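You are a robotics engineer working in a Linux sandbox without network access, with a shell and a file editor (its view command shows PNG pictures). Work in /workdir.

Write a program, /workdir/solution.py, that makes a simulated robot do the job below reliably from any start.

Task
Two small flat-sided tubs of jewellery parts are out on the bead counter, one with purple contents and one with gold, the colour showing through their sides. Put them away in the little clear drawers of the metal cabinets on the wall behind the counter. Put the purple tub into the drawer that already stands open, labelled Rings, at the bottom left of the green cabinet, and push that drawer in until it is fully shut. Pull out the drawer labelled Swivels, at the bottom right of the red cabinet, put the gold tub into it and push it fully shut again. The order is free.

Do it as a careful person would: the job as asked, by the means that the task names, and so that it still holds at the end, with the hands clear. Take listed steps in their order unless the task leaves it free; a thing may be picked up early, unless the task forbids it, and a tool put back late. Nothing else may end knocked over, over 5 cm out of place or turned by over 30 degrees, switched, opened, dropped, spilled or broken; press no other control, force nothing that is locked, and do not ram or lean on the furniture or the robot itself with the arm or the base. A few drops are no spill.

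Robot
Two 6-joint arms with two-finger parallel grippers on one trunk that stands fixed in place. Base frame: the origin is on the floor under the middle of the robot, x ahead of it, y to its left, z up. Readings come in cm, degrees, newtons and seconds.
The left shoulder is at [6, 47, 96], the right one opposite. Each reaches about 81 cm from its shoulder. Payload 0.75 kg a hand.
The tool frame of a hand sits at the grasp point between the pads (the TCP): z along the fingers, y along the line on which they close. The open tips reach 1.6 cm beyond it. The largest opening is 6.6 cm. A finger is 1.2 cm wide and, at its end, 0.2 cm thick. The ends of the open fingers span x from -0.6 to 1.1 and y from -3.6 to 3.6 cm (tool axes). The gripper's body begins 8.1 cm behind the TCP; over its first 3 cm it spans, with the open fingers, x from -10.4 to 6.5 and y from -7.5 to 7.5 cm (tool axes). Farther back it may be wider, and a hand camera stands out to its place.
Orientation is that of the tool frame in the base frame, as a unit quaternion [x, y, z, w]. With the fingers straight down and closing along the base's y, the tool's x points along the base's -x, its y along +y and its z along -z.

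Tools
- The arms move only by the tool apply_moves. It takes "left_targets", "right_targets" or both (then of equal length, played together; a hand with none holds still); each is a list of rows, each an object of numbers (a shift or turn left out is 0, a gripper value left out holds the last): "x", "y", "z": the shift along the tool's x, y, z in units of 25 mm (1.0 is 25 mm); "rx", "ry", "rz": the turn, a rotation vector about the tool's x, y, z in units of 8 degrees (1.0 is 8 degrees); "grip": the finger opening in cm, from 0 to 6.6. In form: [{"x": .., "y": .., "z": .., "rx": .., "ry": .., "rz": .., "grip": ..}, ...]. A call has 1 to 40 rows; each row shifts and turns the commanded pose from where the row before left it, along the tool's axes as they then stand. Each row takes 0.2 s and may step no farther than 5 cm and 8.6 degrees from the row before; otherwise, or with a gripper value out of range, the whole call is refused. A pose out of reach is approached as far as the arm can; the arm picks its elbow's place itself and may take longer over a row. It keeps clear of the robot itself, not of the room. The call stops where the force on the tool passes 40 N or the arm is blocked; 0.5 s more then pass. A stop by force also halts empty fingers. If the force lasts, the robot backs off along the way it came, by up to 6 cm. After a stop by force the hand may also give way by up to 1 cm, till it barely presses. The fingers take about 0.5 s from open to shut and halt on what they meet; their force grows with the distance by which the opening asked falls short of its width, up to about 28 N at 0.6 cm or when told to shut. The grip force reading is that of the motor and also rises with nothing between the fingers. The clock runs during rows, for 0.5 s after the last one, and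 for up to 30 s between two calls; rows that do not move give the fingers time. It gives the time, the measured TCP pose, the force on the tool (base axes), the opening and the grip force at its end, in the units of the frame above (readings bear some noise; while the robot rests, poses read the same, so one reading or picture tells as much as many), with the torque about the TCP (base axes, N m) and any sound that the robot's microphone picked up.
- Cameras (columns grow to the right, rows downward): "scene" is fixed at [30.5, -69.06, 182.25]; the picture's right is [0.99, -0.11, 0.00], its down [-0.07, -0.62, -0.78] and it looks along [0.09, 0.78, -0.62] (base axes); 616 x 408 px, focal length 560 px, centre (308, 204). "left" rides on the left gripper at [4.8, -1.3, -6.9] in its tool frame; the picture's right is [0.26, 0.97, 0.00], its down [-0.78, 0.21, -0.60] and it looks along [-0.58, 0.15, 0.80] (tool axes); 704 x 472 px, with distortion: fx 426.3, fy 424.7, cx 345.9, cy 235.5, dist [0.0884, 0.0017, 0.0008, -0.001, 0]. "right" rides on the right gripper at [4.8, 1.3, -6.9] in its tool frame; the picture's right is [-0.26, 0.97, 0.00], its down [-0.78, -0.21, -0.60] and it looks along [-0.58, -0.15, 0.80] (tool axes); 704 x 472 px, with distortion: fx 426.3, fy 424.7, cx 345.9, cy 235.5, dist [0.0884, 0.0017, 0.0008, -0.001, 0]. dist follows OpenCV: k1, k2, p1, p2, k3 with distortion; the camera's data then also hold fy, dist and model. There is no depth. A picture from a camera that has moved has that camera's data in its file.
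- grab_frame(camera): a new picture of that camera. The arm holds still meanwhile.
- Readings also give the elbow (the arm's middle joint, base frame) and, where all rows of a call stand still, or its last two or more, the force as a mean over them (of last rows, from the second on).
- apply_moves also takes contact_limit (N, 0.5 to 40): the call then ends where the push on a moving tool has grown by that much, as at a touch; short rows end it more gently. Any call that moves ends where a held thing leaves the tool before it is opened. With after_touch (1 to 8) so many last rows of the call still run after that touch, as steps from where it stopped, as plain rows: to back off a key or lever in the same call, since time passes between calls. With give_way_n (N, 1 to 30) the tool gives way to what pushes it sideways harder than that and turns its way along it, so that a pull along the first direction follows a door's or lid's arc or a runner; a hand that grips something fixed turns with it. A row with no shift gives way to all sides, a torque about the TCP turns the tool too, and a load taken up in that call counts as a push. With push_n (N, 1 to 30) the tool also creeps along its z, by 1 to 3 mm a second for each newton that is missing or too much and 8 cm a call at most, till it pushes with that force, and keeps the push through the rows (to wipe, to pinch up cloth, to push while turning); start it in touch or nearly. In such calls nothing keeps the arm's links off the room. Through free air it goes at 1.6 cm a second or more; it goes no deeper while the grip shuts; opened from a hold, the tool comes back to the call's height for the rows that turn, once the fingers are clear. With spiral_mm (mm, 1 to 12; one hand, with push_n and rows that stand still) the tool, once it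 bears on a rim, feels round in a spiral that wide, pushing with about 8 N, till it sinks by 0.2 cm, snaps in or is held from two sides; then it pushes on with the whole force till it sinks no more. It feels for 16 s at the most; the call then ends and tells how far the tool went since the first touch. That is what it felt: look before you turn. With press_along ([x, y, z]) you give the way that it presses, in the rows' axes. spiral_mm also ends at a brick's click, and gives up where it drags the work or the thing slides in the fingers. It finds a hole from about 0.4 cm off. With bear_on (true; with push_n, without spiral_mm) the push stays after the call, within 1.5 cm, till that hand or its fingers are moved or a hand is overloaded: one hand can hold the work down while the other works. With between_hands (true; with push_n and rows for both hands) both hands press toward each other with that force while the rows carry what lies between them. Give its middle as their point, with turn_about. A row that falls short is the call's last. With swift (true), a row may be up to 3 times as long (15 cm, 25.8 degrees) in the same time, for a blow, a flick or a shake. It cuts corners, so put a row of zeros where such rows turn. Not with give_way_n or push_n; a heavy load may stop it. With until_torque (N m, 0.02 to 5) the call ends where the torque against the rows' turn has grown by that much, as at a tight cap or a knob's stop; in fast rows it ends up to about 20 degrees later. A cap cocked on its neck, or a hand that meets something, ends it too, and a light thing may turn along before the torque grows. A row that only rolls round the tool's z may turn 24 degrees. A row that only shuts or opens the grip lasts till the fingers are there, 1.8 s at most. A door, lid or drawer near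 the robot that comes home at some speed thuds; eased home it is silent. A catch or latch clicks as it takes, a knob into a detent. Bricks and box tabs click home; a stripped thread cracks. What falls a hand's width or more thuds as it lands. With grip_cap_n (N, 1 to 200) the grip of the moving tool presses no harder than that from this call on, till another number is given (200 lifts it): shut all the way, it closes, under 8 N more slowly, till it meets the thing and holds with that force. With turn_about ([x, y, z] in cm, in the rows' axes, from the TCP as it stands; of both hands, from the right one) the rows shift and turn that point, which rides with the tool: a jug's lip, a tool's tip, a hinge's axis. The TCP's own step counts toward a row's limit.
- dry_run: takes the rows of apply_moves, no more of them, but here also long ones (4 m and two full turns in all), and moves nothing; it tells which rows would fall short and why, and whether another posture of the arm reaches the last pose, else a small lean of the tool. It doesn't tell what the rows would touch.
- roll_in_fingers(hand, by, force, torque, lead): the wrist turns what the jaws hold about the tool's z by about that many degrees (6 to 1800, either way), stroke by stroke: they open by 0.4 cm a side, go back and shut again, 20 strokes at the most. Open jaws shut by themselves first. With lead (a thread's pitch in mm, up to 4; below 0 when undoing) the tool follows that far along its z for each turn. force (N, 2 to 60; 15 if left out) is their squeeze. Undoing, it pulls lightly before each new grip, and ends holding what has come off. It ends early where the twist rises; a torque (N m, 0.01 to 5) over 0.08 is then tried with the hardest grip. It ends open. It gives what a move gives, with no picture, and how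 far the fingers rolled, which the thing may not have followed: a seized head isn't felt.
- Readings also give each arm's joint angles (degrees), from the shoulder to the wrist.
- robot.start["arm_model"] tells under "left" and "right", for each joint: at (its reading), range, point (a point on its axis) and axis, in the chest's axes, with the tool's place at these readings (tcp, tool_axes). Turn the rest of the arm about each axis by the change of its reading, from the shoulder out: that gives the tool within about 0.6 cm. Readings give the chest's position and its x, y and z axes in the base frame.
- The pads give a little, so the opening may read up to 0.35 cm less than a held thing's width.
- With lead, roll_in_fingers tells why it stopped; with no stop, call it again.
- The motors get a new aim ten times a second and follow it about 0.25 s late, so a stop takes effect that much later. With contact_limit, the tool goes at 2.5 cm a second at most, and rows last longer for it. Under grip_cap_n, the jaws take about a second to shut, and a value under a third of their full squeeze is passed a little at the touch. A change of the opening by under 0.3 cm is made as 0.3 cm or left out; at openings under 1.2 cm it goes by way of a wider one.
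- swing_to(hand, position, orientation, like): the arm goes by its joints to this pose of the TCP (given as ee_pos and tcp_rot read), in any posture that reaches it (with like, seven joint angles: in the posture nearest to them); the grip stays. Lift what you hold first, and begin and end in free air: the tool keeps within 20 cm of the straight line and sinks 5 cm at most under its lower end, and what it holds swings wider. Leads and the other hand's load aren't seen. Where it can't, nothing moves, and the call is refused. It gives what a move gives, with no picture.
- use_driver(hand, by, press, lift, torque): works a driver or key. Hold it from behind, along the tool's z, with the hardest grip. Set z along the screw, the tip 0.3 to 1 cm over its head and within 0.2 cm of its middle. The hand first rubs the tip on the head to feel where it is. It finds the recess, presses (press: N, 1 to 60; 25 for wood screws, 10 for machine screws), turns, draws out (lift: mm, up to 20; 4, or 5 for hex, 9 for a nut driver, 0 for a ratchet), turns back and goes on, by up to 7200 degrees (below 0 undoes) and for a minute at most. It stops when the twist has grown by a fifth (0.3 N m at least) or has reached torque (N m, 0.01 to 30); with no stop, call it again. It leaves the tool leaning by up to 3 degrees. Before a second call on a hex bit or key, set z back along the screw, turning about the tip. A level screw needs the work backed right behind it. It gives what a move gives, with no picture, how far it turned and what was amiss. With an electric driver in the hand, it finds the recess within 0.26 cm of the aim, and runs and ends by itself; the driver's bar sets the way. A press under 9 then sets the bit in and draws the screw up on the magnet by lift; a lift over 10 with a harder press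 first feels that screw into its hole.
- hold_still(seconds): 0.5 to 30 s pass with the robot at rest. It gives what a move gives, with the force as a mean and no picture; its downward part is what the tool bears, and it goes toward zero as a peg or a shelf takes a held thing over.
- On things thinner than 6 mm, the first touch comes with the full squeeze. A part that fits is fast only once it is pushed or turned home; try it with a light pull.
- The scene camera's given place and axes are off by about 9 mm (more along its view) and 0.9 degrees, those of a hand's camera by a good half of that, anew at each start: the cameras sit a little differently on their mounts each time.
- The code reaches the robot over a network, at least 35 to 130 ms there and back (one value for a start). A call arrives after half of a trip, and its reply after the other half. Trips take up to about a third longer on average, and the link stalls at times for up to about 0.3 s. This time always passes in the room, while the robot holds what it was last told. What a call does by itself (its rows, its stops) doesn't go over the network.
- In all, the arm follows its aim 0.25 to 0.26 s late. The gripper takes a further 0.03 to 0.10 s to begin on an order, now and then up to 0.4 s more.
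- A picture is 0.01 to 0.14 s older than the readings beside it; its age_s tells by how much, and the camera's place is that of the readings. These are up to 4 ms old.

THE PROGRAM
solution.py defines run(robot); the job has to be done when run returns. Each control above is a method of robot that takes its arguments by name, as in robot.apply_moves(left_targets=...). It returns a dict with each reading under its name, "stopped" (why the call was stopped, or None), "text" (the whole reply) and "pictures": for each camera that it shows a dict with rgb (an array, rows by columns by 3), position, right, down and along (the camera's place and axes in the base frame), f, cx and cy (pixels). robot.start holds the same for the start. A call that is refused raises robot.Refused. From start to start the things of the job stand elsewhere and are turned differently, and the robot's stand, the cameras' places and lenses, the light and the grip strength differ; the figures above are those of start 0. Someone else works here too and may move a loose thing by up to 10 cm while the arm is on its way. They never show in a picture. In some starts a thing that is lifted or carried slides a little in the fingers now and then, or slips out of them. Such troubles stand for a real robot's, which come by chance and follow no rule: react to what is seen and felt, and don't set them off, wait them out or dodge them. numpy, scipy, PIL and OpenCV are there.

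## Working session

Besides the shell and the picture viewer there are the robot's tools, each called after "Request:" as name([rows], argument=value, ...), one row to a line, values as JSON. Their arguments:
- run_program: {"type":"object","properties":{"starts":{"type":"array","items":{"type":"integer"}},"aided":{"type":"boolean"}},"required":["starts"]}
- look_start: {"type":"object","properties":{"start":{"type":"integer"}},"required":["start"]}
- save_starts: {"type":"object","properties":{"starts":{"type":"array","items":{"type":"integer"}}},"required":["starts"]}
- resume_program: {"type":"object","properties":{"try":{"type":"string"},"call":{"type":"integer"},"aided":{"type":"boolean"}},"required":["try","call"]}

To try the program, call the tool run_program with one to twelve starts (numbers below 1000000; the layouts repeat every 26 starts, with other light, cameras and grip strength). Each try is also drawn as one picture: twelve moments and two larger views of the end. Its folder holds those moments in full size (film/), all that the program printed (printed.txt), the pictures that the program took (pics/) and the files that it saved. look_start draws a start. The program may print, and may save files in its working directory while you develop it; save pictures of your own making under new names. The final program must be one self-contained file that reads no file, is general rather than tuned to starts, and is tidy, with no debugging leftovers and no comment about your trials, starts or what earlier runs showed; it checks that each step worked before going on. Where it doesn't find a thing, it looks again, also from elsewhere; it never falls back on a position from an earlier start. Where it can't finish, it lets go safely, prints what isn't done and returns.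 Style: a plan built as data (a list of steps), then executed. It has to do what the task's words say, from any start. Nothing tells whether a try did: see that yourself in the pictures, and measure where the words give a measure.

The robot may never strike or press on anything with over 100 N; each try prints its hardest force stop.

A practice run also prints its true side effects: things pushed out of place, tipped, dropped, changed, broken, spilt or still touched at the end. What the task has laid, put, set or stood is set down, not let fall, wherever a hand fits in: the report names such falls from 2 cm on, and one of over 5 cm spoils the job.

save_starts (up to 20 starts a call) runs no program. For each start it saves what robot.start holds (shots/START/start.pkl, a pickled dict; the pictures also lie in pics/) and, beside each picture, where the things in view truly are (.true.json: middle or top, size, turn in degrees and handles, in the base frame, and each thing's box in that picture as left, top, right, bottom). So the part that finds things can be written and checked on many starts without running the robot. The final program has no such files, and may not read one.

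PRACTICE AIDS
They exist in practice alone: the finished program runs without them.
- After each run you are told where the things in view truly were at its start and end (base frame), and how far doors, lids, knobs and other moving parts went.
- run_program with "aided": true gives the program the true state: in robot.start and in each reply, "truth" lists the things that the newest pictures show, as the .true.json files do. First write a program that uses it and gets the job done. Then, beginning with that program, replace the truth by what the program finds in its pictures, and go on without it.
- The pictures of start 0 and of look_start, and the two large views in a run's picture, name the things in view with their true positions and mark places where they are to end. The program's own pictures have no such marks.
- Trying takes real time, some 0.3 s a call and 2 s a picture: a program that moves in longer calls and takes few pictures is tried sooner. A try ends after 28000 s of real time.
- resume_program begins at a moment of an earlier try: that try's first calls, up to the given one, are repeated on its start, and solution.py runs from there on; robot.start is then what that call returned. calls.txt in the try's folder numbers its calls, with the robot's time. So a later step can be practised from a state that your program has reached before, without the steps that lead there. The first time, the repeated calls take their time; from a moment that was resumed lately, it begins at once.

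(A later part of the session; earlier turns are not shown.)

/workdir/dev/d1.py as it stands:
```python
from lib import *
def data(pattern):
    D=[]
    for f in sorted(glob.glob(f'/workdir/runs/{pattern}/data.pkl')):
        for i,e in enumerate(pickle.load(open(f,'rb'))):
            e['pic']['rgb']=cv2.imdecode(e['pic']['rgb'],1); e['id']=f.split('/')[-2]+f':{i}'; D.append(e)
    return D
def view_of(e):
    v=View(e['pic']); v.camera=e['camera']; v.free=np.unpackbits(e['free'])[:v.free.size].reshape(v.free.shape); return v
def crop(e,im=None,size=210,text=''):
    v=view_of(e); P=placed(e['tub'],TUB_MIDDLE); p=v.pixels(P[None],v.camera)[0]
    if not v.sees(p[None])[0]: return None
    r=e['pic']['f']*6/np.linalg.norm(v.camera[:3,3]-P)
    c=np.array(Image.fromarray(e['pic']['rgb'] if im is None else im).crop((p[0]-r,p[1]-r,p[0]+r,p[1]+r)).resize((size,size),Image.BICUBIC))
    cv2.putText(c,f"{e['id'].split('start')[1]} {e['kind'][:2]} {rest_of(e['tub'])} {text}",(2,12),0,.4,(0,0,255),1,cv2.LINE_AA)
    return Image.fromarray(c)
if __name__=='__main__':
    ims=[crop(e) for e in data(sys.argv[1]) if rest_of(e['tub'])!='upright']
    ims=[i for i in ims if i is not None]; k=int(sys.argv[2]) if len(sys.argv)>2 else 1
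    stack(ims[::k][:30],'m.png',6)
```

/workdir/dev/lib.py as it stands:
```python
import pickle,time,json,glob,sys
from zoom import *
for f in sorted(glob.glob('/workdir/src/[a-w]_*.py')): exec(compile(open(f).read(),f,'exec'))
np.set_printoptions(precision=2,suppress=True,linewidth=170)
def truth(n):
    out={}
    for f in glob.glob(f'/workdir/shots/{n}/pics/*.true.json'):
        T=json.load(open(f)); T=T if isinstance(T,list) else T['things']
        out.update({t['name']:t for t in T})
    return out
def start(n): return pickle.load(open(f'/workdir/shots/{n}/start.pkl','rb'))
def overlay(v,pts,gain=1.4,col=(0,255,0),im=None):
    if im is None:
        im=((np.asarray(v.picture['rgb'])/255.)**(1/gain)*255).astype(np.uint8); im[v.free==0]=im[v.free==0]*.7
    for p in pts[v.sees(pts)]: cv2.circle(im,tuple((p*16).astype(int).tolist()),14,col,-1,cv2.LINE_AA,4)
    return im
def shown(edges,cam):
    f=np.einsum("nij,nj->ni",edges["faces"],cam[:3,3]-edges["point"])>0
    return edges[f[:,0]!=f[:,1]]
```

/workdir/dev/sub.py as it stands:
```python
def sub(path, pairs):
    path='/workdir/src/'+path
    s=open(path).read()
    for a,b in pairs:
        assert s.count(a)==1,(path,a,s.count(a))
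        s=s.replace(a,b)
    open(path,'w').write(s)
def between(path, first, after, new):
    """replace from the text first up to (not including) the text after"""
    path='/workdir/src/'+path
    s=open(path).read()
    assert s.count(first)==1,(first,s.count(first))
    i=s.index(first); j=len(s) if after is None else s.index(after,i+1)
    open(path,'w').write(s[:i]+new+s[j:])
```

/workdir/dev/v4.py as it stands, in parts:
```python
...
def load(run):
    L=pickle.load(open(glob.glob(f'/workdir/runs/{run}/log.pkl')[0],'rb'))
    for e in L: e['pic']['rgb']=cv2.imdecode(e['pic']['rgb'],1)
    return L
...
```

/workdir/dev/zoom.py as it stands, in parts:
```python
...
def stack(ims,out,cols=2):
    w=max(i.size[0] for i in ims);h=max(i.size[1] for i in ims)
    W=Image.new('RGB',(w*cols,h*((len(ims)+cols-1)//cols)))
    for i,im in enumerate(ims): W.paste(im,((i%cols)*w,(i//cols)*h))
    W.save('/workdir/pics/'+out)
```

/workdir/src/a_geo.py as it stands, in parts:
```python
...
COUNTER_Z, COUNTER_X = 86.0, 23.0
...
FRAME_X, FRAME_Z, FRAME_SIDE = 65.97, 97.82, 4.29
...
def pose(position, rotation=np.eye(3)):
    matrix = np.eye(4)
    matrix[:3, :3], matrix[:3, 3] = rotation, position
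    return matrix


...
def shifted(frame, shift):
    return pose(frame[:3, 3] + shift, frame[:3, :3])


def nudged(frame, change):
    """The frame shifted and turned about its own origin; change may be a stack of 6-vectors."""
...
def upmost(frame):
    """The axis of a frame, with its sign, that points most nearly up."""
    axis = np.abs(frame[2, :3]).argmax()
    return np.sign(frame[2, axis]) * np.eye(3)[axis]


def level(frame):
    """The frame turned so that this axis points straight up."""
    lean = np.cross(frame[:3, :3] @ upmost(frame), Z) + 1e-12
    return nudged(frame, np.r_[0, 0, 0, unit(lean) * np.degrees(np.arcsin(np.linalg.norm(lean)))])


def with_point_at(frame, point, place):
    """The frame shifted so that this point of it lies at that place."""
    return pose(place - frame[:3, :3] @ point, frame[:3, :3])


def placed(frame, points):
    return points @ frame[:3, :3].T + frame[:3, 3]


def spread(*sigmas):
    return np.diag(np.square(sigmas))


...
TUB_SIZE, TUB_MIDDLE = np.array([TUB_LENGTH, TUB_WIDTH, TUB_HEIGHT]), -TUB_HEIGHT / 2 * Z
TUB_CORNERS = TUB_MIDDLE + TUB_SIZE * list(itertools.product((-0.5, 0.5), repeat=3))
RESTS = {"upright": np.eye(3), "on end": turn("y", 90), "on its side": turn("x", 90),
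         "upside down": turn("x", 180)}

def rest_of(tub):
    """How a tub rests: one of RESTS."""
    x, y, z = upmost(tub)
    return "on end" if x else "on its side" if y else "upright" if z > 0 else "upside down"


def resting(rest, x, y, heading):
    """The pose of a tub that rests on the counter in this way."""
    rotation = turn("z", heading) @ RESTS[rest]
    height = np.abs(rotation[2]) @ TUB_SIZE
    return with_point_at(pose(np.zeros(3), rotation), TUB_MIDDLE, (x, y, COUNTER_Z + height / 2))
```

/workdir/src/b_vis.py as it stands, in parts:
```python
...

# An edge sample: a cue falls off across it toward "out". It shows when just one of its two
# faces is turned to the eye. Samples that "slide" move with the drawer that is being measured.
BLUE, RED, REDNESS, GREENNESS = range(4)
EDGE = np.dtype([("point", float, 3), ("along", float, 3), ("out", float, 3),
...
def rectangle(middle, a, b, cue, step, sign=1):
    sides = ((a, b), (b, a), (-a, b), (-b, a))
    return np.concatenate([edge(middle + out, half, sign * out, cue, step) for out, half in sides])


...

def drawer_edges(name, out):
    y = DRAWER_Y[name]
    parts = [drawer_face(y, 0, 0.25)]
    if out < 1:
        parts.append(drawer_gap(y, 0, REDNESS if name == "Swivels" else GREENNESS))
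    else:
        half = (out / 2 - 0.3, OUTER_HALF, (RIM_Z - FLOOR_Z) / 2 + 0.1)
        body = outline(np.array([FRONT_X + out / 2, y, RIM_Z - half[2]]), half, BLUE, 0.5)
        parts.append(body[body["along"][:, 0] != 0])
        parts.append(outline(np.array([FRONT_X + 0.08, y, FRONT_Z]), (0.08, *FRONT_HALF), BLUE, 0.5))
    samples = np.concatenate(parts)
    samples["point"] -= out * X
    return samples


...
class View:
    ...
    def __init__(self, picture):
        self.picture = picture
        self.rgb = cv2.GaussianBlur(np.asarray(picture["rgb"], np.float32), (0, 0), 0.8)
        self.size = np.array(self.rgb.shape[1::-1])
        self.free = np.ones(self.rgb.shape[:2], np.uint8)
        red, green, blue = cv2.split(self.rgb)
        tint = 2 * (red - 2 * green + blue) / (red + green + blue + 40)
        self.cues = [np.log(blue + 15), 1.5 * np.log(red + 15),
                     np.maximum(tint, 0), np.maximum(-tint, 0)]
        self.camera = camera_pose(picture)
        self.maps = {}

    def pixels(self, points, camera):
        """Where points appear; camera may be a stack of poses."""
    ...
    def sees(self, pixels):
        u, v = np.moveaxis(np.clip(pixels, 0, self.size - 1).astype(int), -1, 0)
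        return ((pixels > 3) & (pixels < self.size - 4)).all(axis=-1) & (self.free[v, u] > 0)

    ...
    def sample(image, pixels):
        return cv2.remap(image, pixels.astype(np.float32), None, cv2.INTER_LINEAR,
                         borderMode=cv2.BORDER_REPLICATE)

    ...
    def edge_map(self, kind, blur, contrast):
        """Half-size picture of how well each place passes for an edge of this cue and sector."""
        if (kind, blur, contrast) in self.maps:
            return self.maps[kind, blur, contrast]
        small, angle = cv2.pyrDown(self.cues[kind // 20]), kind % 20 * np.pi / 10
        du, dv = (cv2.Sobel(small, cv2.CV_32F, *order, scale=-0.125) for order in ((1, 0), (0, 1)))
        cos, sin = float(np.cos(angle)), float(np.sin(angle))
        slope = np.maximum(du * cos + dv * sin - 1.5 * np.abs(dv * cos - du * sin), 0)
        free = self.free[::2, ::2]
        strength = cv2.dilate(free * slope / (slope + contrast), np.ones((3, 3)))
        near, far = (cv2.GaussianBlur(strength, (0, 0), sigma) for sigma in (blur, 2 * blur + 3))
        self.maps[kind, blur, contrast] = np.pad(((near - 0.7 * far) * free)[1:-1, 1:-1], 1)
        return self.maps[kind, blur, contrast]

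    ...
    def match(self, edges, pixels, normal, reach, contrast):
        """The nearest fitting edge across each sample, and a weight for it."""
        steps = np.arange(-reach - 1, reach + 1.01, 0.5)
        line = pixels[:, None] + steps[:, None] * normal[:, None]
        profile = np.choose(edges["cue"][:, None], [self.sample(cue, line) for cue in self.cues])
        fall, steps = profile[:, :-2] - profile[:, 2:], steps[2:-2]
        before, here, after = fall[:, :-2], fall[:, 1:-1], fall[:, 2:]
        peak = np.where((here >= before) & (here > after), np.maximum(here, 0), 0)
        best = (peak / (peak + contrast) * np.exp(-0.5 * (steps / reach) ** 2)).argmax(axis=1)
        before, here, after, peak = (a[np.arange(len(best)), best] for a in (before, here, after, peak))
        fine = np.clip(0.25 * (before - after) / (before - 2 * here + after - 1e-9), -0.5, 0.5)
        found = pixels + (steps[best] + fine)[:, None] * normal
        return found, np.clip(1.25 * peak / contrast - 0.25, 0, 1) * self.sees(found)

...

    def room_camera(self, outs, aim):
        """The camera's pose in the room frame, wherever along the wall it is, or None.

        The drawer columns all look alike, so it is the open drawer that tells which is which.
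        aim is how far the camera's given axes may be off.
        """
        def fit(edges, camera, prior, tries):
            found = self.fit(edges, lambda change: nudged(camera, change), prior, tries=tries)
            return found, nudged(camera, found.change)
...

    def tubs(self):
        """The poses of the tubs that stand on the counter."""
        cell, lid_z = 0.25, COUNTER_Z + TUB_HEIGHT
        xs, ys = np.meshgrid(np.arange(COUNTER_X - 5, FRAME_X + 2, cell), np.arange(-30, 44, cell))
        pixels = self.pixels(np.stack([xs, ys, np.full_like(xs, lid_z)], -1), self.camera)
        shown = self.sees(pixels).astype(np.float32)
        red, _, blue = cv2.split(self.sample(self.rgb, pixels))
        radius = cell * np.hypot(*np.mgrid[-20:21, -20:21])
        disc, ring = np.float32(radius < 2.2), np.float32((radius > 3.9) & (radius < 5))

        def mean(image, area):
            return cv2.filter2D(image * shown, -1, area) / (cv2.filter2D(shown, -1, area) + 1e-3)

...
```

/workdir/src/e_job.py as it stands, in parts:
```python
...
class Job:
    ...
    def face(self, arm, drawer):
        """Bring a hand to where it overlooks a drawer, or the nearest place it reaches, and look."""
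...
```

View /workdir/pics/m.png

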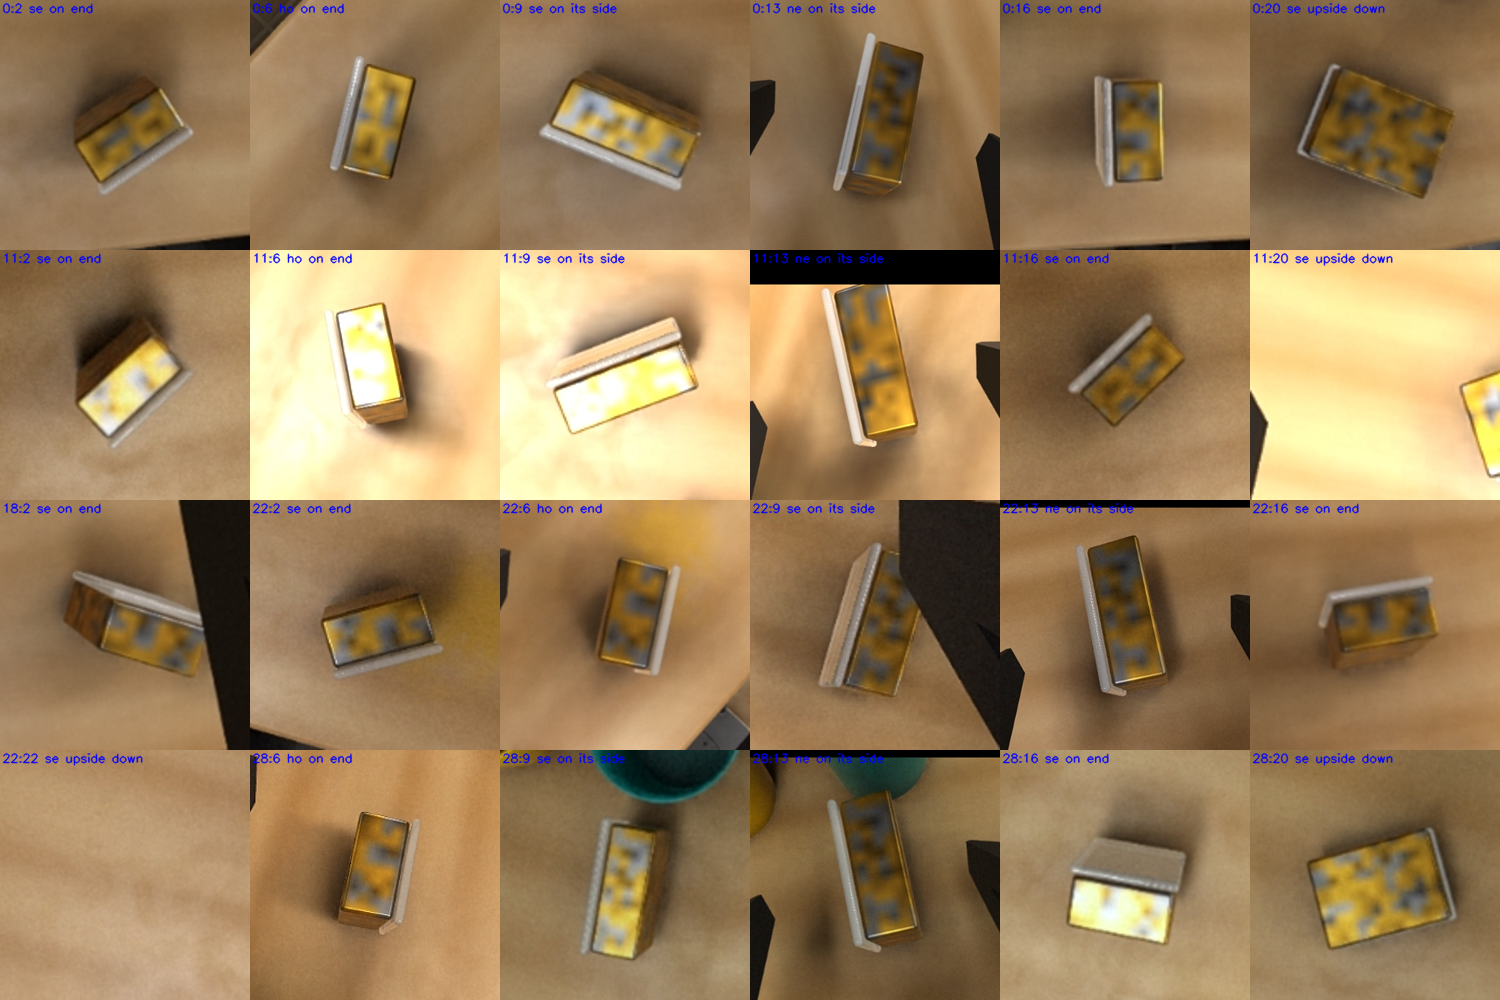

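```bash
cd /workdir; cp -r src src_v2; cd dev; export OMP_NUM_THREADS=1; cat > p1.py <<'E'
from sub import *
sub('b_vis.py',[
('''# An edge sample: a cue falls off across it toward "out". It shows when just one of its two
# faces is turned to the eye. Samples that "slide" move with the drawer that is being measured.
BLUE, RED, REDNESS, GREENNESS = range(4)''',
'''# An edge sample: a cue falls off across it toward "out"; only BLUE_EITHER_WAY may also rise. It
# shows when just one of its two faces is turned to the eye. Samples that "slide" move with the
# drawer that is being measured.
BLUE, RED, REDNESS, GREENNESS, BLUE_EITHER_WAY = range(5)'''),
('''                     np.maximum(tint, 0), np.maximum(-tint, 0)]''','''                     np.maximum(tint, 0), np.maximum(-tint, 0), np.log(blue + 15)]'''),
('''        slope = np.maximum(du * cos + dv * sin - 1.5 * np.abs(dv * cos - du * sin), 0)
''','''        fall = np.abs(du * cos + dv * sin) if kind // 20 == BLUE_EITHER_WAY else du * cos + dv * sin
        slope = np.maximum(fall - 1.5 * np.abs(dv * cos - du * sin), 0)
'''),
('''        fall, steps = profile[:, :-2] - profile[:, 2:], steps[2:-2]
''','''        fall, steps = profile[:, :-2] - profile[:, 2:], steps[2:-2]
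        fall = np.where(edges["cue"][:, None] == BLUE_EITHER_WAY, np.abs(fall), fall)
'''),
])
E
python p1.py; cat > d3.py <<'E'
from d1 import *
BODY_HALF, BODY_MIDDLE, RIM = np.array([2.95, 2.15, 1.07]), -1.55 * Z, 0.2
def top_face(up):
    a, b = [half for half in np.diag(BODY_HALF) if not half @ up]
    return BODY_MIDDLE + up * BODY_HALF, a, b
def tipped_edges(up):
    parts = [rectangle(*top_face(up), BLUE_EITHER_WAY, 0.2)]
    if not up[2]:
        parts.append(rectangle(up * TUB_SIZE / 2 - RIM * Z, np.cross(up, Z) * TUB_SIZE / 2, RIM * Z, BLUE, 0.2))
    return np.concatenate(parts)
def fit_tipped(v, guess, prior, tries=300):
    mid = lambda ch: with_point_at(nudged(guess, ch), TUB_MIDDLE, 0) if 0 else None
    pivot = pose(placed(guess, TUB_MIDDLE + upmost(guess) * TUB_SIZE / 2))
    back = np.linalg.inv(guess) @ pivot
    fit = v.fit(tipped_edges(upmost(guess)), lambda ch: back @ np.linalg.inv(nudged(pivot, ch)) @ v.camera, prior, contrast=0.1, tries=tries)
    return nudged(pivot, fit.change) @ np.linalg.inv(back), fit
BAD=lambda e: (e['colour']=='purple' and e['id'].split(':')[0][-2:] in('11','22')) or e['id'] in('015_start11:21','015_start22:22')
if __name__=='__main__':
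    D=[e for e in data('01[45]*') if rest_of(e['tub'])!='upright' and e['kind']!='scene' and not BAD(e)]
    ims=[]
    for e in D:
        v=view_of(e)
        if crop(e) is None: continue
        t,f=fit_tipped(v,e['tub'],spread(1,1,.4,1,1,6),800)
        print(e['id'],e['kind'],e['colour'],rest_of(e['tub']),e.get('fell',''),f.count,f'{f.share:.2f}',f.change)
        im=overlay(v,v.pixels(placed(t,tipped_edges(upmost(t))['point']),v.camera),gain=1)
        ims.append(crop(e,im,250,f'{f.share:.2f}'))
    stack(ims[::4][:24],'m.png',6)
E
python d3.py
```

```text
014_start12:2 search purple on end  73 0.65 [ 0.06  0.07 -0.21 -0.15 -0.06  0.18]
014_start12:3 search purple on end  82 0.73 [-0.02  0.12  0.13 -0.07 -0.01  1.33]
014_start12:5 hover purple on end  94 0.84 [ 0.17  0.01 -0.1  -0.03  0.06  2.1 ]
014_start12:6 near purple on end  83 0.74 [ 0.19 -0.   -0.04  0.03 -0.12  2.06]
014_start12:7 search purple upside down  78 0.78 [-0.01  0.49  0.22 -0.12  0.13  2.37]
014_start12:8 search purple upside down  85 0.85 [ 0.01  0.09 -0.15  0.16 -0.14 -0.18]
014_start12:10 hover purple upside down  77 0.77 [ 0.08 -0.28 -0.73  0.05 -0.1  -0.33]
014_start12:11 near purple upside down  78 0.78 [-0.05  0.12 -0.3   0.2   0.2   0.67]
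014_start12:12 search purple on end  96 0.86 [-0.11  0.23  0.06 -0.04  0.01 -0.47]
014_start12:13 search purple on end  93 0.83 [-0.1   0.19  0.12  0.01  0.01 -0.64]
014_start12:15 hover purple on end  87 0.78 [ 0.11 -0.16 -0.04  0.03 -0.03 -1.33]
014_start12:16 near purple on end  80 0.71 [ 0.02 -0.29 -0.07 -0.1   0.07 -0.93]
015_start0:2 search gold on end  104 0.93 [-0.1  -0.02 -0.17 -0.07  0.03 -1.9 ]
015_start0:3 search gold on end  110 0.98 [-0.01  0.04 -0.23 -0.11 -0.05 -2.48]
015_start0:4 search gold on end  110 0.98 [-0.11 -0.05 -0.19 -0.08  0.04 -1.85]
015_start0:6 hover gold on end  96 0.86 [-0.13 -0.17 -0.07 -0.02  0.16 -2.31]
015_start0:7 near gold on end  90 0.80 [ 0.02 -0.12 -0.24 -0.21 -0.13 -2.13]
015_start0:8 search gold on its side  132 0.92 [-0.04 -0.16  0.02  0.07  0.14 -1.05]
015_start0:9 search gold on its side  135 0.94 [ 0.03 -0.14  0.07  0.05  0.12 -1.18]
015_start0:10 search gold on its side  137 0.95 [ 0.02 -0.16 -0.15  0.15  0.05 -0.66]
015_start0:12 hover gold on its side  132 0.92 [-0.11 -0.03 -0.14 -0.06  0.18 -0.39]
015_start0:13 near gold on its side  114 0.79 [ 0.07  0.04 -0.15  0.19  0.28 -0.11]
015_start0:14 search gold on end  70 0.62 [-0.13 -0.13  0.13  0.07  0.03 -0.42]
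015_start0:15 search gold on end  71 0.63 [ 0.01 -0.06  0.11  0.04  0.03 -0.16]
015_start0:16 search gold on end  76 0.68 [ 0.06 -0.06  0.06  0.05  0.01 -0.94]
015_start0:18 hover gold on end  87 0.78 [-0.05 -0.08 -0.2   0.09  0.06 -0.01]
015_start0:19 near gold on end  109 0.97 [ 0.13  0.01 -0.23  0.04  0.15 -0.01]
015_start0:20 search gold upside down  86 0.86 [-0.31  0.23  0.21 -0.23  0.12 -0.33]
015_start0:21 search gold upside down  93 0.93 [ 0.05  0.14  0.43 -0.31  0.16 -0.55]
015_start0:22 search gold upside down  98 0.98 [ 0.    0.01  0.16  0.01  0.03 -0.79]
015_start0:26 search purple on end  44 0.39 [ 0.75  0.8  -0.02  0.02  0.01 -0.76]
015_start0:27 search purple on end  56 0.50 [ 0.96  1.08 -0.06  0.07 -0.02 -0.84]
015_start0:28 search purple on end  107 0.96 [-0.1  -0.16  0.22  0.04  0.01 -0.78]
015_start0:30 hover purple on end  92 0.82 [ 0.1  -0.17  0.31 -0.08  0.04 -0.65]
015_start0:31 near purple on end  101 0.90 [ 0.25 -0.13  0.18 -0.11  0.09 -0.01]
015_start0:32 search purple on end True 80 0.71 [ 0.58 -0.75 -0.04 -0.01  0.02 -0.92]
015_start0:33 search purple on end True 65 0.58 [ 0.77  1.32 -0.05  0.04 -0.03 -0.96]
015_start0:34 search purple on end True 79 0.71 [-0.29 -0.69 -0.08 -0.06  0.02  1.05]
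015_start11:2 search gold on end  101 0.90 [ 0.15 -0.21  0.02  0.06 -0.06  0.19]
015_start11:3 search gold on end  102 0.91 [-0.04  0.09 -0.15 -0.08 -0.12  0.01]
015_start11:4 search gold on end  109 0.97 [-0.08  0.1  -0.06  0.15 -0.03 -0.03]
015_start11:6 hover gold on end  110 0.98 [-0.24  0.18 -0.13  0.01 -0.1   0.5 ]
015_start11:7 near gold on end  88 0.79 [-0.25  0.15 -0.16  0.24  0.24  0.67]
015_start11:8 search gold on its side  142 0.99 [-0.04  0.18 -0.1   0.1  -0.13  0.28]
015_start11:9 search gold on its side  142 0.99 [ 0.06  0.03 -0.18 -0.   -0.09  0.91]
015_start11:10 search gold on its side  144 1.00 [ 0.04  0.06  0.09  0.03 -0.06  0.36]
015_start11:12 hover gold on its side  113 0.78 [-0.02 -0.03 -0.15  0.19  0.01  0.25]
015_start11:13 near gold on its side  127 0.94 [ 0.02 -0.13 -0.13  0.15  0.19  0.16]
015_start11:14 search gold on end  82 0.73 [-0.09  0.08 -0.1  -0.03  0.01 -0.11]
015_start11:15 search gold on end  96 0.86 [ 0.13 -0.26 -0.1   0.03 -0.08  0.55]
015_start11:16 search gold on end  94 0.84 [ 0.08 -0.27  0.15  0.01 -0.01  0.29]
015_start11:18 hover gold on end  87 0.78 [-0.03  0.07 -0.12  0.03 -0.06  0.34]
015_start11:19 near gold on end  85 0.76 [-0.1   0.01  0.01  0.07  0.09  0.19]
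015_start11:20 search gold upside down  0 0.00 [0. 0. 0. 0. 0. 0.]
015_start11:22 search gold upside down  0 0.00 [0. 0. 0. 0. 0. 0.]
015_start18:2 search gold on end True 76 0.68 [ 1.12  1.24  0.02 -0.02  0.06 -1.73]
015_start18:3 search gold on end True 110 0.98 [ 0.09 -0.3  -0.19 -0.11 -0.03  0.07]
015_start18:4 search gold on end True 110 0.98 [-0.01 -0.22 -0.3  -0.12 -0.22 -0.79]
015_start22:2 search gold on end  107 0.96 [-0.05 -0.03 -0.2  -0.01  0.04 -0.33]
015_start22:3 search gold on end  110 0.98 [-0.03  0.04 -0.22 -0.03 -0.04 -0.42]
015_start22:4 search gold on end  108 0.96 [-0.07  0.06 -0.2  -0.01  0.06 -0.29]
015_start22:6 hover gold on end  98 0.88 [-0.08 -0.26 -0.01  0.02  0.13  0.05]
015_start22:7 near gold on end  99 0.88 [-0.03 -0.34  0.    0.2   0.19 -0.04]
015_start22:8 search gold on its side  128 0.89 [ 0.09 -0.03 -0.11 -0.07 -0.04 -0.44]
015_start22:9 search gold on its side  86 0.70 [-0.06  0.07 -0.14  0.16  0.02 -0.55]
015_start22:10 search gold on its side  129 0.90 [ 0.07  0.01 -0.16 -0.07 -0.03 -0.32]
015_start22:12 hover gold on its side  114 0.79 [ 0.07 -0.01 -0.27  0.06  0.07 -0.08]
015_start22:13 near gold on its side  138 0.96 [ 0.11 -0.04 -0.26 -0.22 -0.17 -0.21]
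015_start22:14 search gold on end  98 0.88 [-0.02  0.14 -0.04  0.07  0.01  1.76]
015_start22:15 search gold on end  95 0.85 [ 0.17  0.12  0.11 -0.04  0.18  0.08]
015_start22:16 search gold on end  105 0.94 [-0.12  0.09  0.06  0.06 -0.12  0.35]
015_start22:18 hover gold on end  86 0.77 [-0.05 -0.03  0.01 -0.   -0.07  0.23]
015_start22:19 near gold on end  108 0.96 [ 0.   -0.06 -0.22  0.12  0.02  0.29]
015_start28:3 search gold on end  108 0.96 [-0.35 -0.16 -0.11  0.04 -0.09  0.18]
015_start28:4 search gold on end  104 0.93 [-0.46 -0.22 -0.07  0.01 -0.07  0.13]
015_start28:6 hover gold on end  91 0.81 [ 0.06 -0.05 -0.43  0.16  0.02 -0.09]
015_start28:7 near gold on end  85 0.76 [-0.04 -0.1  -0.51  0.31 -0.03  1.59]
015_start28:8 search gold on its side  140 0.97 [ 0.26  0.12 -0.32  0.21 -0.01  0.67]
015_start28:9 search gold on its side  120 0.83 [-0.49 -0.21 -0.29 -0.   -0.06  0.92]
015_start28:10 search gold on its side  140 0.97 [ 0.23  0.18 -0.27  0.14  0.02  0.22]
015_start28:12 hover gold on its side  108 0.75 [-0.27 -0.19 -0.28  0.02  0.1   0.4 ]
015_start28:13 near gold on its side  137 0.95 [-0.19 -0.18 -0.14  0.01  0.24  0.07]
015_start28:14 search gold on end  104 0.93 [-0.33 -0.37  0.05  0.02 -0.06  0.17]
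015_start28:15 search gold on end  79 0.90 [-0.29 -0.29 -0.01  0.06 -0.05 -0.35]
015_start28:16 search gold on end  91 0.81 [-0.45 -0.14 -0.31 -0.04 -0.3  -1.12]
015_start28:18 hover gold on end  88 0.79 [-0.16 -0.35  0.02 -0.02 -0.04 -1.14]
015_start28:19 near gold on end  110 0.98 [-0.02 -0.27 -0.14 -0.04  0.15 -1.19]
015_start28:20 search gold upside down  90 0.90 [-0.43 -0.62  0.45  0.18  0.12 -1.2 ]
015_start28:21 search gold upside down  93 0.93 [-0.52 -0.76  0.63  0.3  -0.08 -1.05]
015_start28:22 search gold upside down  100 1.00 [ 0.27  0.    0.17  0.01  0.04 -1.28]
015_start28:26 search purple on end  81 0.72 [-0.12 -0.47 -0.18 -0.17 -0.09 -2.02]
015_start28:27 search purple on end  83 0.74 [-0.09 -0.46 -0.23 -0.17 -0.05 -2.01]
015_start28:28 search purple on end  85 0.76 [-0.11 -0.28 -0.07 -0.17 -0.04 -1.84]
015_start28:30 hover purple on end  92 0.82 [ 0.12 -0.38 -0.16 -0.08  0.01 -1.31]
015_start28:31 near purple on end  100 0.89 [ 0.23 -0.13 -0.15  0.02 -0.05 -2.4 ]
015_start28:32 search purple on its side  107 0.74 [-0.2  -0.5  -0.28 -0.17 -0.05 -0.6 ]
015_start28:33 search purple on its side  131 0.91 [-0.36 -0.41 -0.43 -0.04 -0.1  -0.32]
015_start28:34 search purple on its side  101 0.71 [-0.15 -0.52 -0.11  0.07 -0.01 -0.56]
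```

View /workdir/pics/m.png

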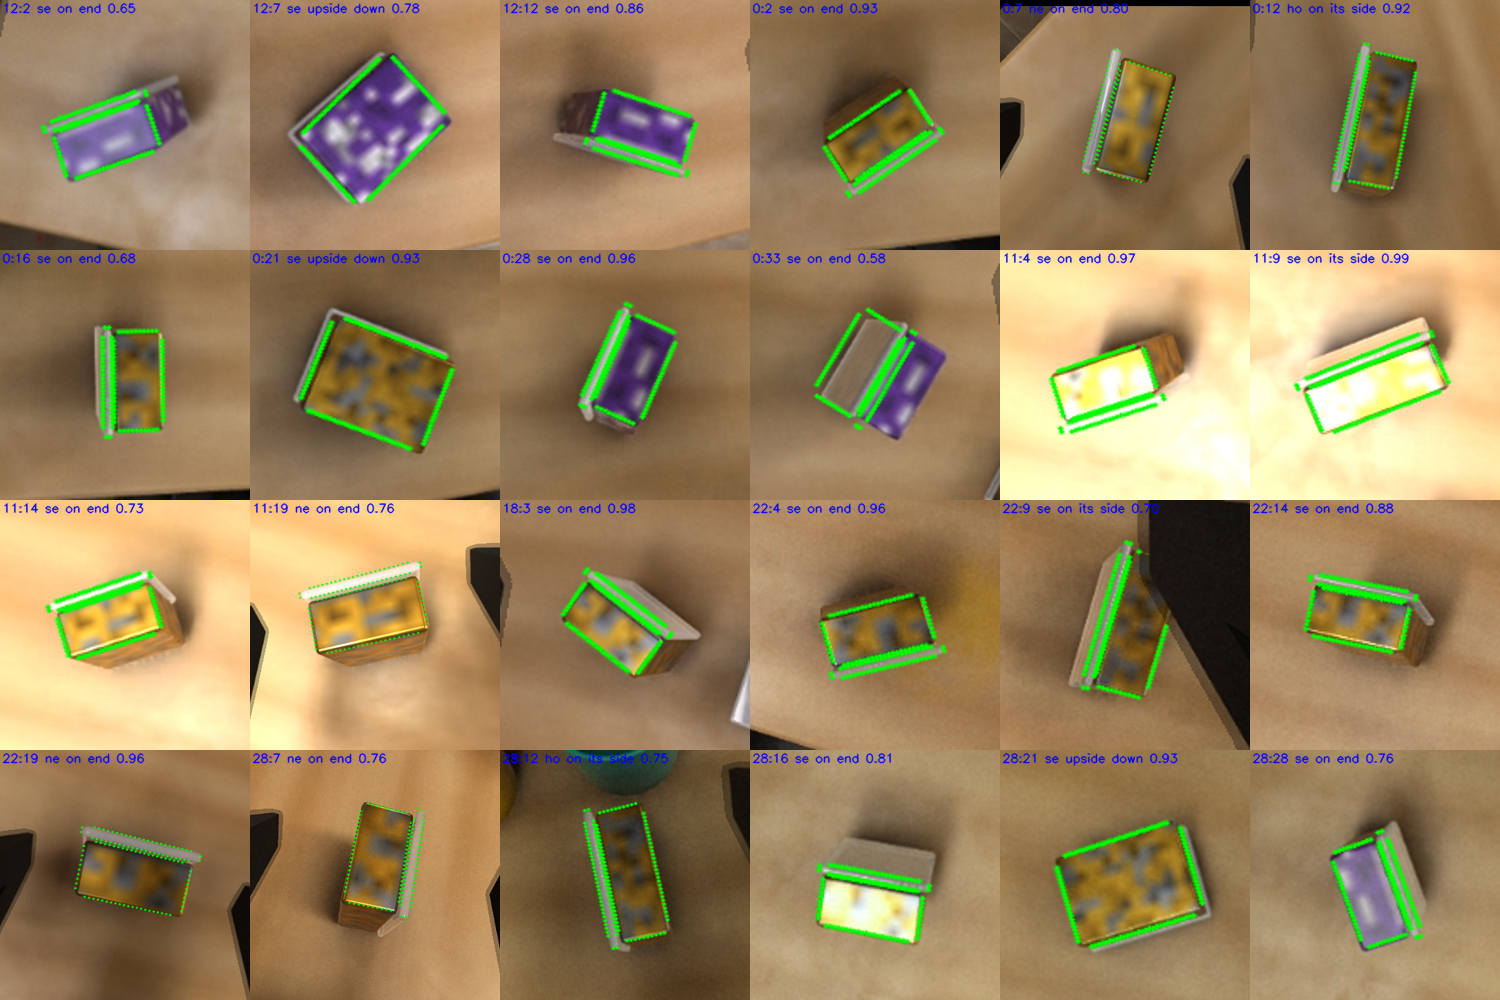

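```bash
cd /workdir/dev; export OMP_NUM_THREADS=1; cat > d4.py <<'E'
from d3 import *
import d3
D=[e for e in data('01[45]*') if rest_of(e['tub'])!='upright' and e['kind']!='scene' and not BAD(e) and not e.get('fell') and crop(e) is not None]
V=[view_of(e) for e in D]
for name,(b,g,r) in dict(B=(1,0,0),BG=(1,-1,0),BG2=(1.5,-1,0),BG3=(2,-1.5,0),BR=(1.5,0,-1),BGR=(1,-2,1),B2G=(2,-2,0)).items():
  for con in (0.1,0.06):
    res=[]
    for e,v in zip(D,V):
        R,G,B=[np.log(c+15) for c in cv2.split(v.rgb)]
        v.cues[4]=b*B+g*G+r*R; v.maps.clear()
        guess=e['tub']; pivot = pose(placed(guess, TUB_MIDDLE + upmost(guess) * TUB_SIZE / 2)); back = np.linalg.inv(guess) @ pivot
        f=v.fit(tipped_edges(upmost(guess)), lambda ch: back @ np.linalg.inv(nudged(pivot, ch)) @ v.camera, spread(.6,.6,.3,1,1,4), contrast=con, tries=300)
        res.append((f.share,e['colour']=='purple',np.linalg.norm(f.change[:2])))
    res=np.array(res); P=res[:,1]>0
    print(name,con,'purple',np.percentile(res[P,0],[0,10,50]),'gold',np.percentile(res[~P,0],[0,5,10,50]),'off',(res[:,2]>.9).sum())
E
python d4.py
```

```text
B 0.1 purple [0.35 0.66 0.76] gold [0.   0.65 0.71 0.89] off 1
B 0.06 purple [0.65 0.7  0.8 ] gold [0.   0.71 0.75 0.91] off 0
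BG 0.1 purple [0.61 0.71 0.78] gold [0.   0.61 0.69 0.88] off 0
BG 0.06 purple [0.64 0.72 0.87] gold [0.   0.64 0.72 0.91] off 0
BG2 0.1 purple [0.68 0.74 0.84] gold [0.   0.65 0.72 0.9 ] off 0
BG2 0.06 purple [0.71 0.74 0.87] gold [0.   0.66 0.73 0.91] off 0
BG3 0.1 purple [0.7  0.71 0.88] gold [0.   0.65 0.7  0.9 ] off 0
BG3 0.06 purple [0.71 0.75 0.92] gold [0.   0.67 0.72 0.9 ] off 0
BR 0.1 purple [0.64 0.7  0.85] gold [0.   0.67 0.71 0.89] off 0
BR 0.06 purple [0.69 0.73 0.85] gold [0.01 0.69 0.71 0.9 ] off 0
BGR 0.1 purple [0.54 0.71 0.85] gold [0.   0.59 0.63 0.83] off 0
BGR 0.06 purple [0.54 0.71 0.86] gold [0.   0.65 0.7  0.87] off 0
B2G 0.1 purple [0.67 0.72 0.82] gold [0.   0.66 0.73 0.9 ] off 0
B2G 0.06 purple [0.65 0.72 0.87] gold [0.   0.67 0.75 0.92] off 0
```

```bash
cd /workdir/dev; export OMP_NUM_THREADS=1; cat > p2.py <<'E'
from sub import *
sub('a_geo.py',[
('''TUB_CORNERS = TUB_MIDDLE + TUB_SIZE * list(itertools.product((-0.5, 0.5), repeat=3))
''','''TUB_CORNERS = TUB_MIDDLE + TUB_SIZE * list(itertools.product((-0.5, 0.5), repeat=3))
FILLING_HALF, FILLING_MIDDLE, LID_THICKNESS = np.array([2.95, 2.15, 1.07]), -1.55 * Z, 0.4
'''),
('''def resting(rest''','''def top_of(tub):
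    """The middle of a tub's upmost face."""
    return placed(tub, TUB_MIDDLE + upmost(tub) * TUB_SIZE / 2)


def resting(rest'''),
])
sub('b_vis.py',[
('only BLUE_EITHER_WAY may','only TINT may'),
('GREENNESS, BLUE_EITHER_WAY =','GREENNESS, TINT ='),
('kind // 20 == BLUE_EITHER_WAY','kind // 20 == TINT'),
('[:, None] == BLUE_EITHER_WAY','[:, None] == TINT'),
('''        tint = 2 * (red - 2 * green + blue) / (red + green + blue + 40)
        self.cues = [np.log(blue + 15), 1.5 * np.log(red + 15),
                     np.maximum(tint, 0), np.maximum(-tint, 0), np.log(blue + 15)]''',
'''        ruddy = 2 * (red - 2 * green + blue) / (red + green + blue + 40)
        self.cues = [np.log(blue + 15), 1.5 * np.log(red + 15), np.maximum(ruddy, 0),
                     np.maximum(-ruddy, 0), 2 * np.log(blue + 15) - 1.5 * np.log(green + 15)]'''),
('''def drawer_edges(''','''def filling_top(up):
    """The middle and the two half sides of the filling's face that is up."""
    return FILLING_MIDDLE + up * FILLING_HALF, *(half for half in np.diag(FILLING_HALF) if not half @ up)


def tipped_edges(up):
    """What shows of a tipped tub from above: its filling, and beside that the rim of its lid."""
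    parts = [rectangle(*filling_top(up), TINT, 0.2)]
    if not up[2]:
        half = LID_THICKNESS / 2 * Z
        parts.append(rectangle(up * TUB_SIZE / 2 - half, np.cross(up, Z) * TUB_SIZE / 2, half, BLUE, 0.2))
    return np.concatenate(parts)


def drawer_edges('''),
('''    def room_camera(''','''    def fit_tipped(self, guess, prior):
        """A tipped tub's pose near a guess, and a score that is 0 unless it looks like one."""
        pivot, edges = pose(top_of(guess)), tipped_edges(upmost(guess))
        own = np.linalg.inv(pivot) @ guess
        fit = self.fit(edges, lambda change: np.linalg.inv(nudged(pivot, change) @ own) @ self.camera,
                       prior, contrast=0.08, tries=300)
        tub = level(nudged(pivot, fit.change) @ own)
        self.fit_ = fit
        if fit.share < 0.6 or fit.count < 0.5 * len(edges):
            return tub, 0.0
        inside, around = self.filling(tub, 0.8), self.filling(tub, 3.0)
        unlike_wood = np.abs(inside - np.median(around, axis=0)).sum(axis=1) > 0.15
        self.feat = unlike_wood.mean(), inside.std(axis=0).sum(), np.median(inside, axis=0)
        return tub, fit.count * fit.share * unlike_wood.mean()

    def filling(self, tub, scale):
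        """Hues (log of red and of blue over green) on the top of a tipped tub's filling, scaled so."""
        middle, a, b = filling_top(upmost(tub))
        i, j = np.mgrid[-1:1:15j, -1:1:15j].reshape(2, -1, 1) * scale
        pixels = self.pixels(placed(tub, middle + i * a + j * b), self.camera)
        colours = np.log(self.sample(self.rgb, pixels[None])[0] + 15)
        return (colours[:, ::2] - colours[:, 1:2])[self.sees(pixels)]

    def room_camera('''),
('''    def tubs(self):
''','''    def tipped_tubs(self, upright):
        """The poses of the tubs that lie tipped on the counter, away from the upright ones."""
        cell, z = 0.25, COUNTER_Z + 4.5
        xs, ys = np.meshgrid(np.arange(COUNTER_X - 2, FRAME_X, cell), np.arange(-30, 44, cell))
        places = np.stack([xs, ys, np.full_like(xs, z)], -1)
        pixels = self.pixels(places, self.camera)
        slope = np.hypot(*np.gradient(self.sample(self.cues[TINT], pixels)))
        busy = cv2.GaussianBlur(np.float32(self.sees(pixels) * slope / (slope + 0.15)), (0, 0), 1.3 / cell)
        for tub in upright:
            busy[np.hypot(xs - tub[0, 3], ys - tub[1, 3]) < 5] = 0
        found = []
        self.cands = []
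        for _ in range(4):
            at = np.unravel_index(busy.argmax(), xs.shape)
            if busy[at] < 0.2:
                break
            self.cands.append((places[at], busy[at]))
            busy[np.hypot(xs - xs[at], ys - ys[at]) < 5] = 0
            eye, results = self.camera[:3, 3], []
            for rest, heading in itertools.product(list(RESTS)[1:], range(0, 360, 45)):
                guess = resting(rest, 0, 0, heading)
                top = eye + (places[at] - eye) * (top_of(guess)[2] - eye[2]) / (z - eye[2])
                results.append(self.fit_tipped(shifted(guess, top - top_of(guess)), spread(0.8, 0.8, 0.3, 1, 1, 12)))
                results[-1] += (self.fit_, getattr(self, "feat", None))
            results.sort(key=lambda result: -result[1])
            found.append(results)
        return found

    def tubs(self):
'''),
])
E
python p2.py; cat > d5.py <<'E'
from d1 import *
BAD=lambda e: (e['colour']=='purple' and e['id'].split(':')[0][-2:] in('11','22')) or e['id'] in('015_start11:21','015_start22:22')
D=[e for e in data('01[45]*') if e['kind']!='scene' and not BAD(e)]
R=[]
for e in D[int(sys.argv[1])::2]:
    v=view_of(e); t0=time.time(); up=v.tubs(); F=v.tipped_tubs(up)
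    R.append(dict(id=e['id'],kind=e['kind'],colour=e['colour'],tub=e['tub'],fell=e.get('fell'),up=up,F=F,cands=v.cands,time=time.time()-t0,vis=crop(e) is not None,others=e['others'],yr=e['yr']))
for r in R:
    r['F']=[[(t,s,f.count,f.share,ft) for t,s,f,ft in res] for res in r['F']]
pickle.dump(R,open(f'd5_{sys.argv[1]}.pkl','wb'))
E
time (python d5.py 0 & python d5.py 1; wait)
cat > d6.py <<'E'
from lib import *
R=sum([pickle.load(open(f'd5_{k}.pkl','rb')) for k in (0,1)],[]); R.sort(key=lambda r:(r['id'].split(':')[0],int(r['id'].split(':')[1])))
print(np.mean([r['time'] for r in R]))
for r in R:
    mid=placed(r['tub'],TUB_MIDDLE); s=f"{r['id'][9:]:6} {r['kind'][:2]} {r['colour'][0]} {rest_of(r['tub'])[3:7]} {'F' if r['fell'] else ' '}{'' if r['vis'] else 'INVIS'} "
    hit=False
    for (p,b),res in zip(r['cands'],r['F']):
        t,sc,n,sh,ft=res[0]; d=np.linalg.norm(placed(t,TUB_MIDDLE)-mid)
        if sc==0: continue
        if d<4:
            hit=True
            ok=d<1.2 and rest_of(t)==rest_of(r['tub']) and (rest_of(t)=='upside down' or t[:3,2]@r['tub'][:3,2]>.98)
            alt=max([x[1] for x in res if rest_of(x[0])!=rest_of(t) or x[0][:3,2]@t[:3,2]<.9],default=0)
            s+=f"| {'ok' if ok else 'WRONG '+rest_of(t)+f' d{d:.1f}'} b{b:.2f} {sc:.0f}/{alt:.0f} sh{sh:.2f} u{ft[0]:.2f} sd{ft[1]:.2f} {ft[2]}"
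        else: s+=f"| other {placed(t,TUB_MIDDLE)[:2].round()} {rest_of(t)[3:7]} {sc:.0f} sh{sh:.2f} u{ft[0]:.2f} sd{ft[1]:.2f} {ft[2]}"
    if not hit and rest_of(r['tub'])!='upright': s+=' MISS'
    print(s)
E
python d6.py
```

```text
Still running in the background as job /tmp/bash_jobs.1000/0681cc74f2de (pid 3671).
```

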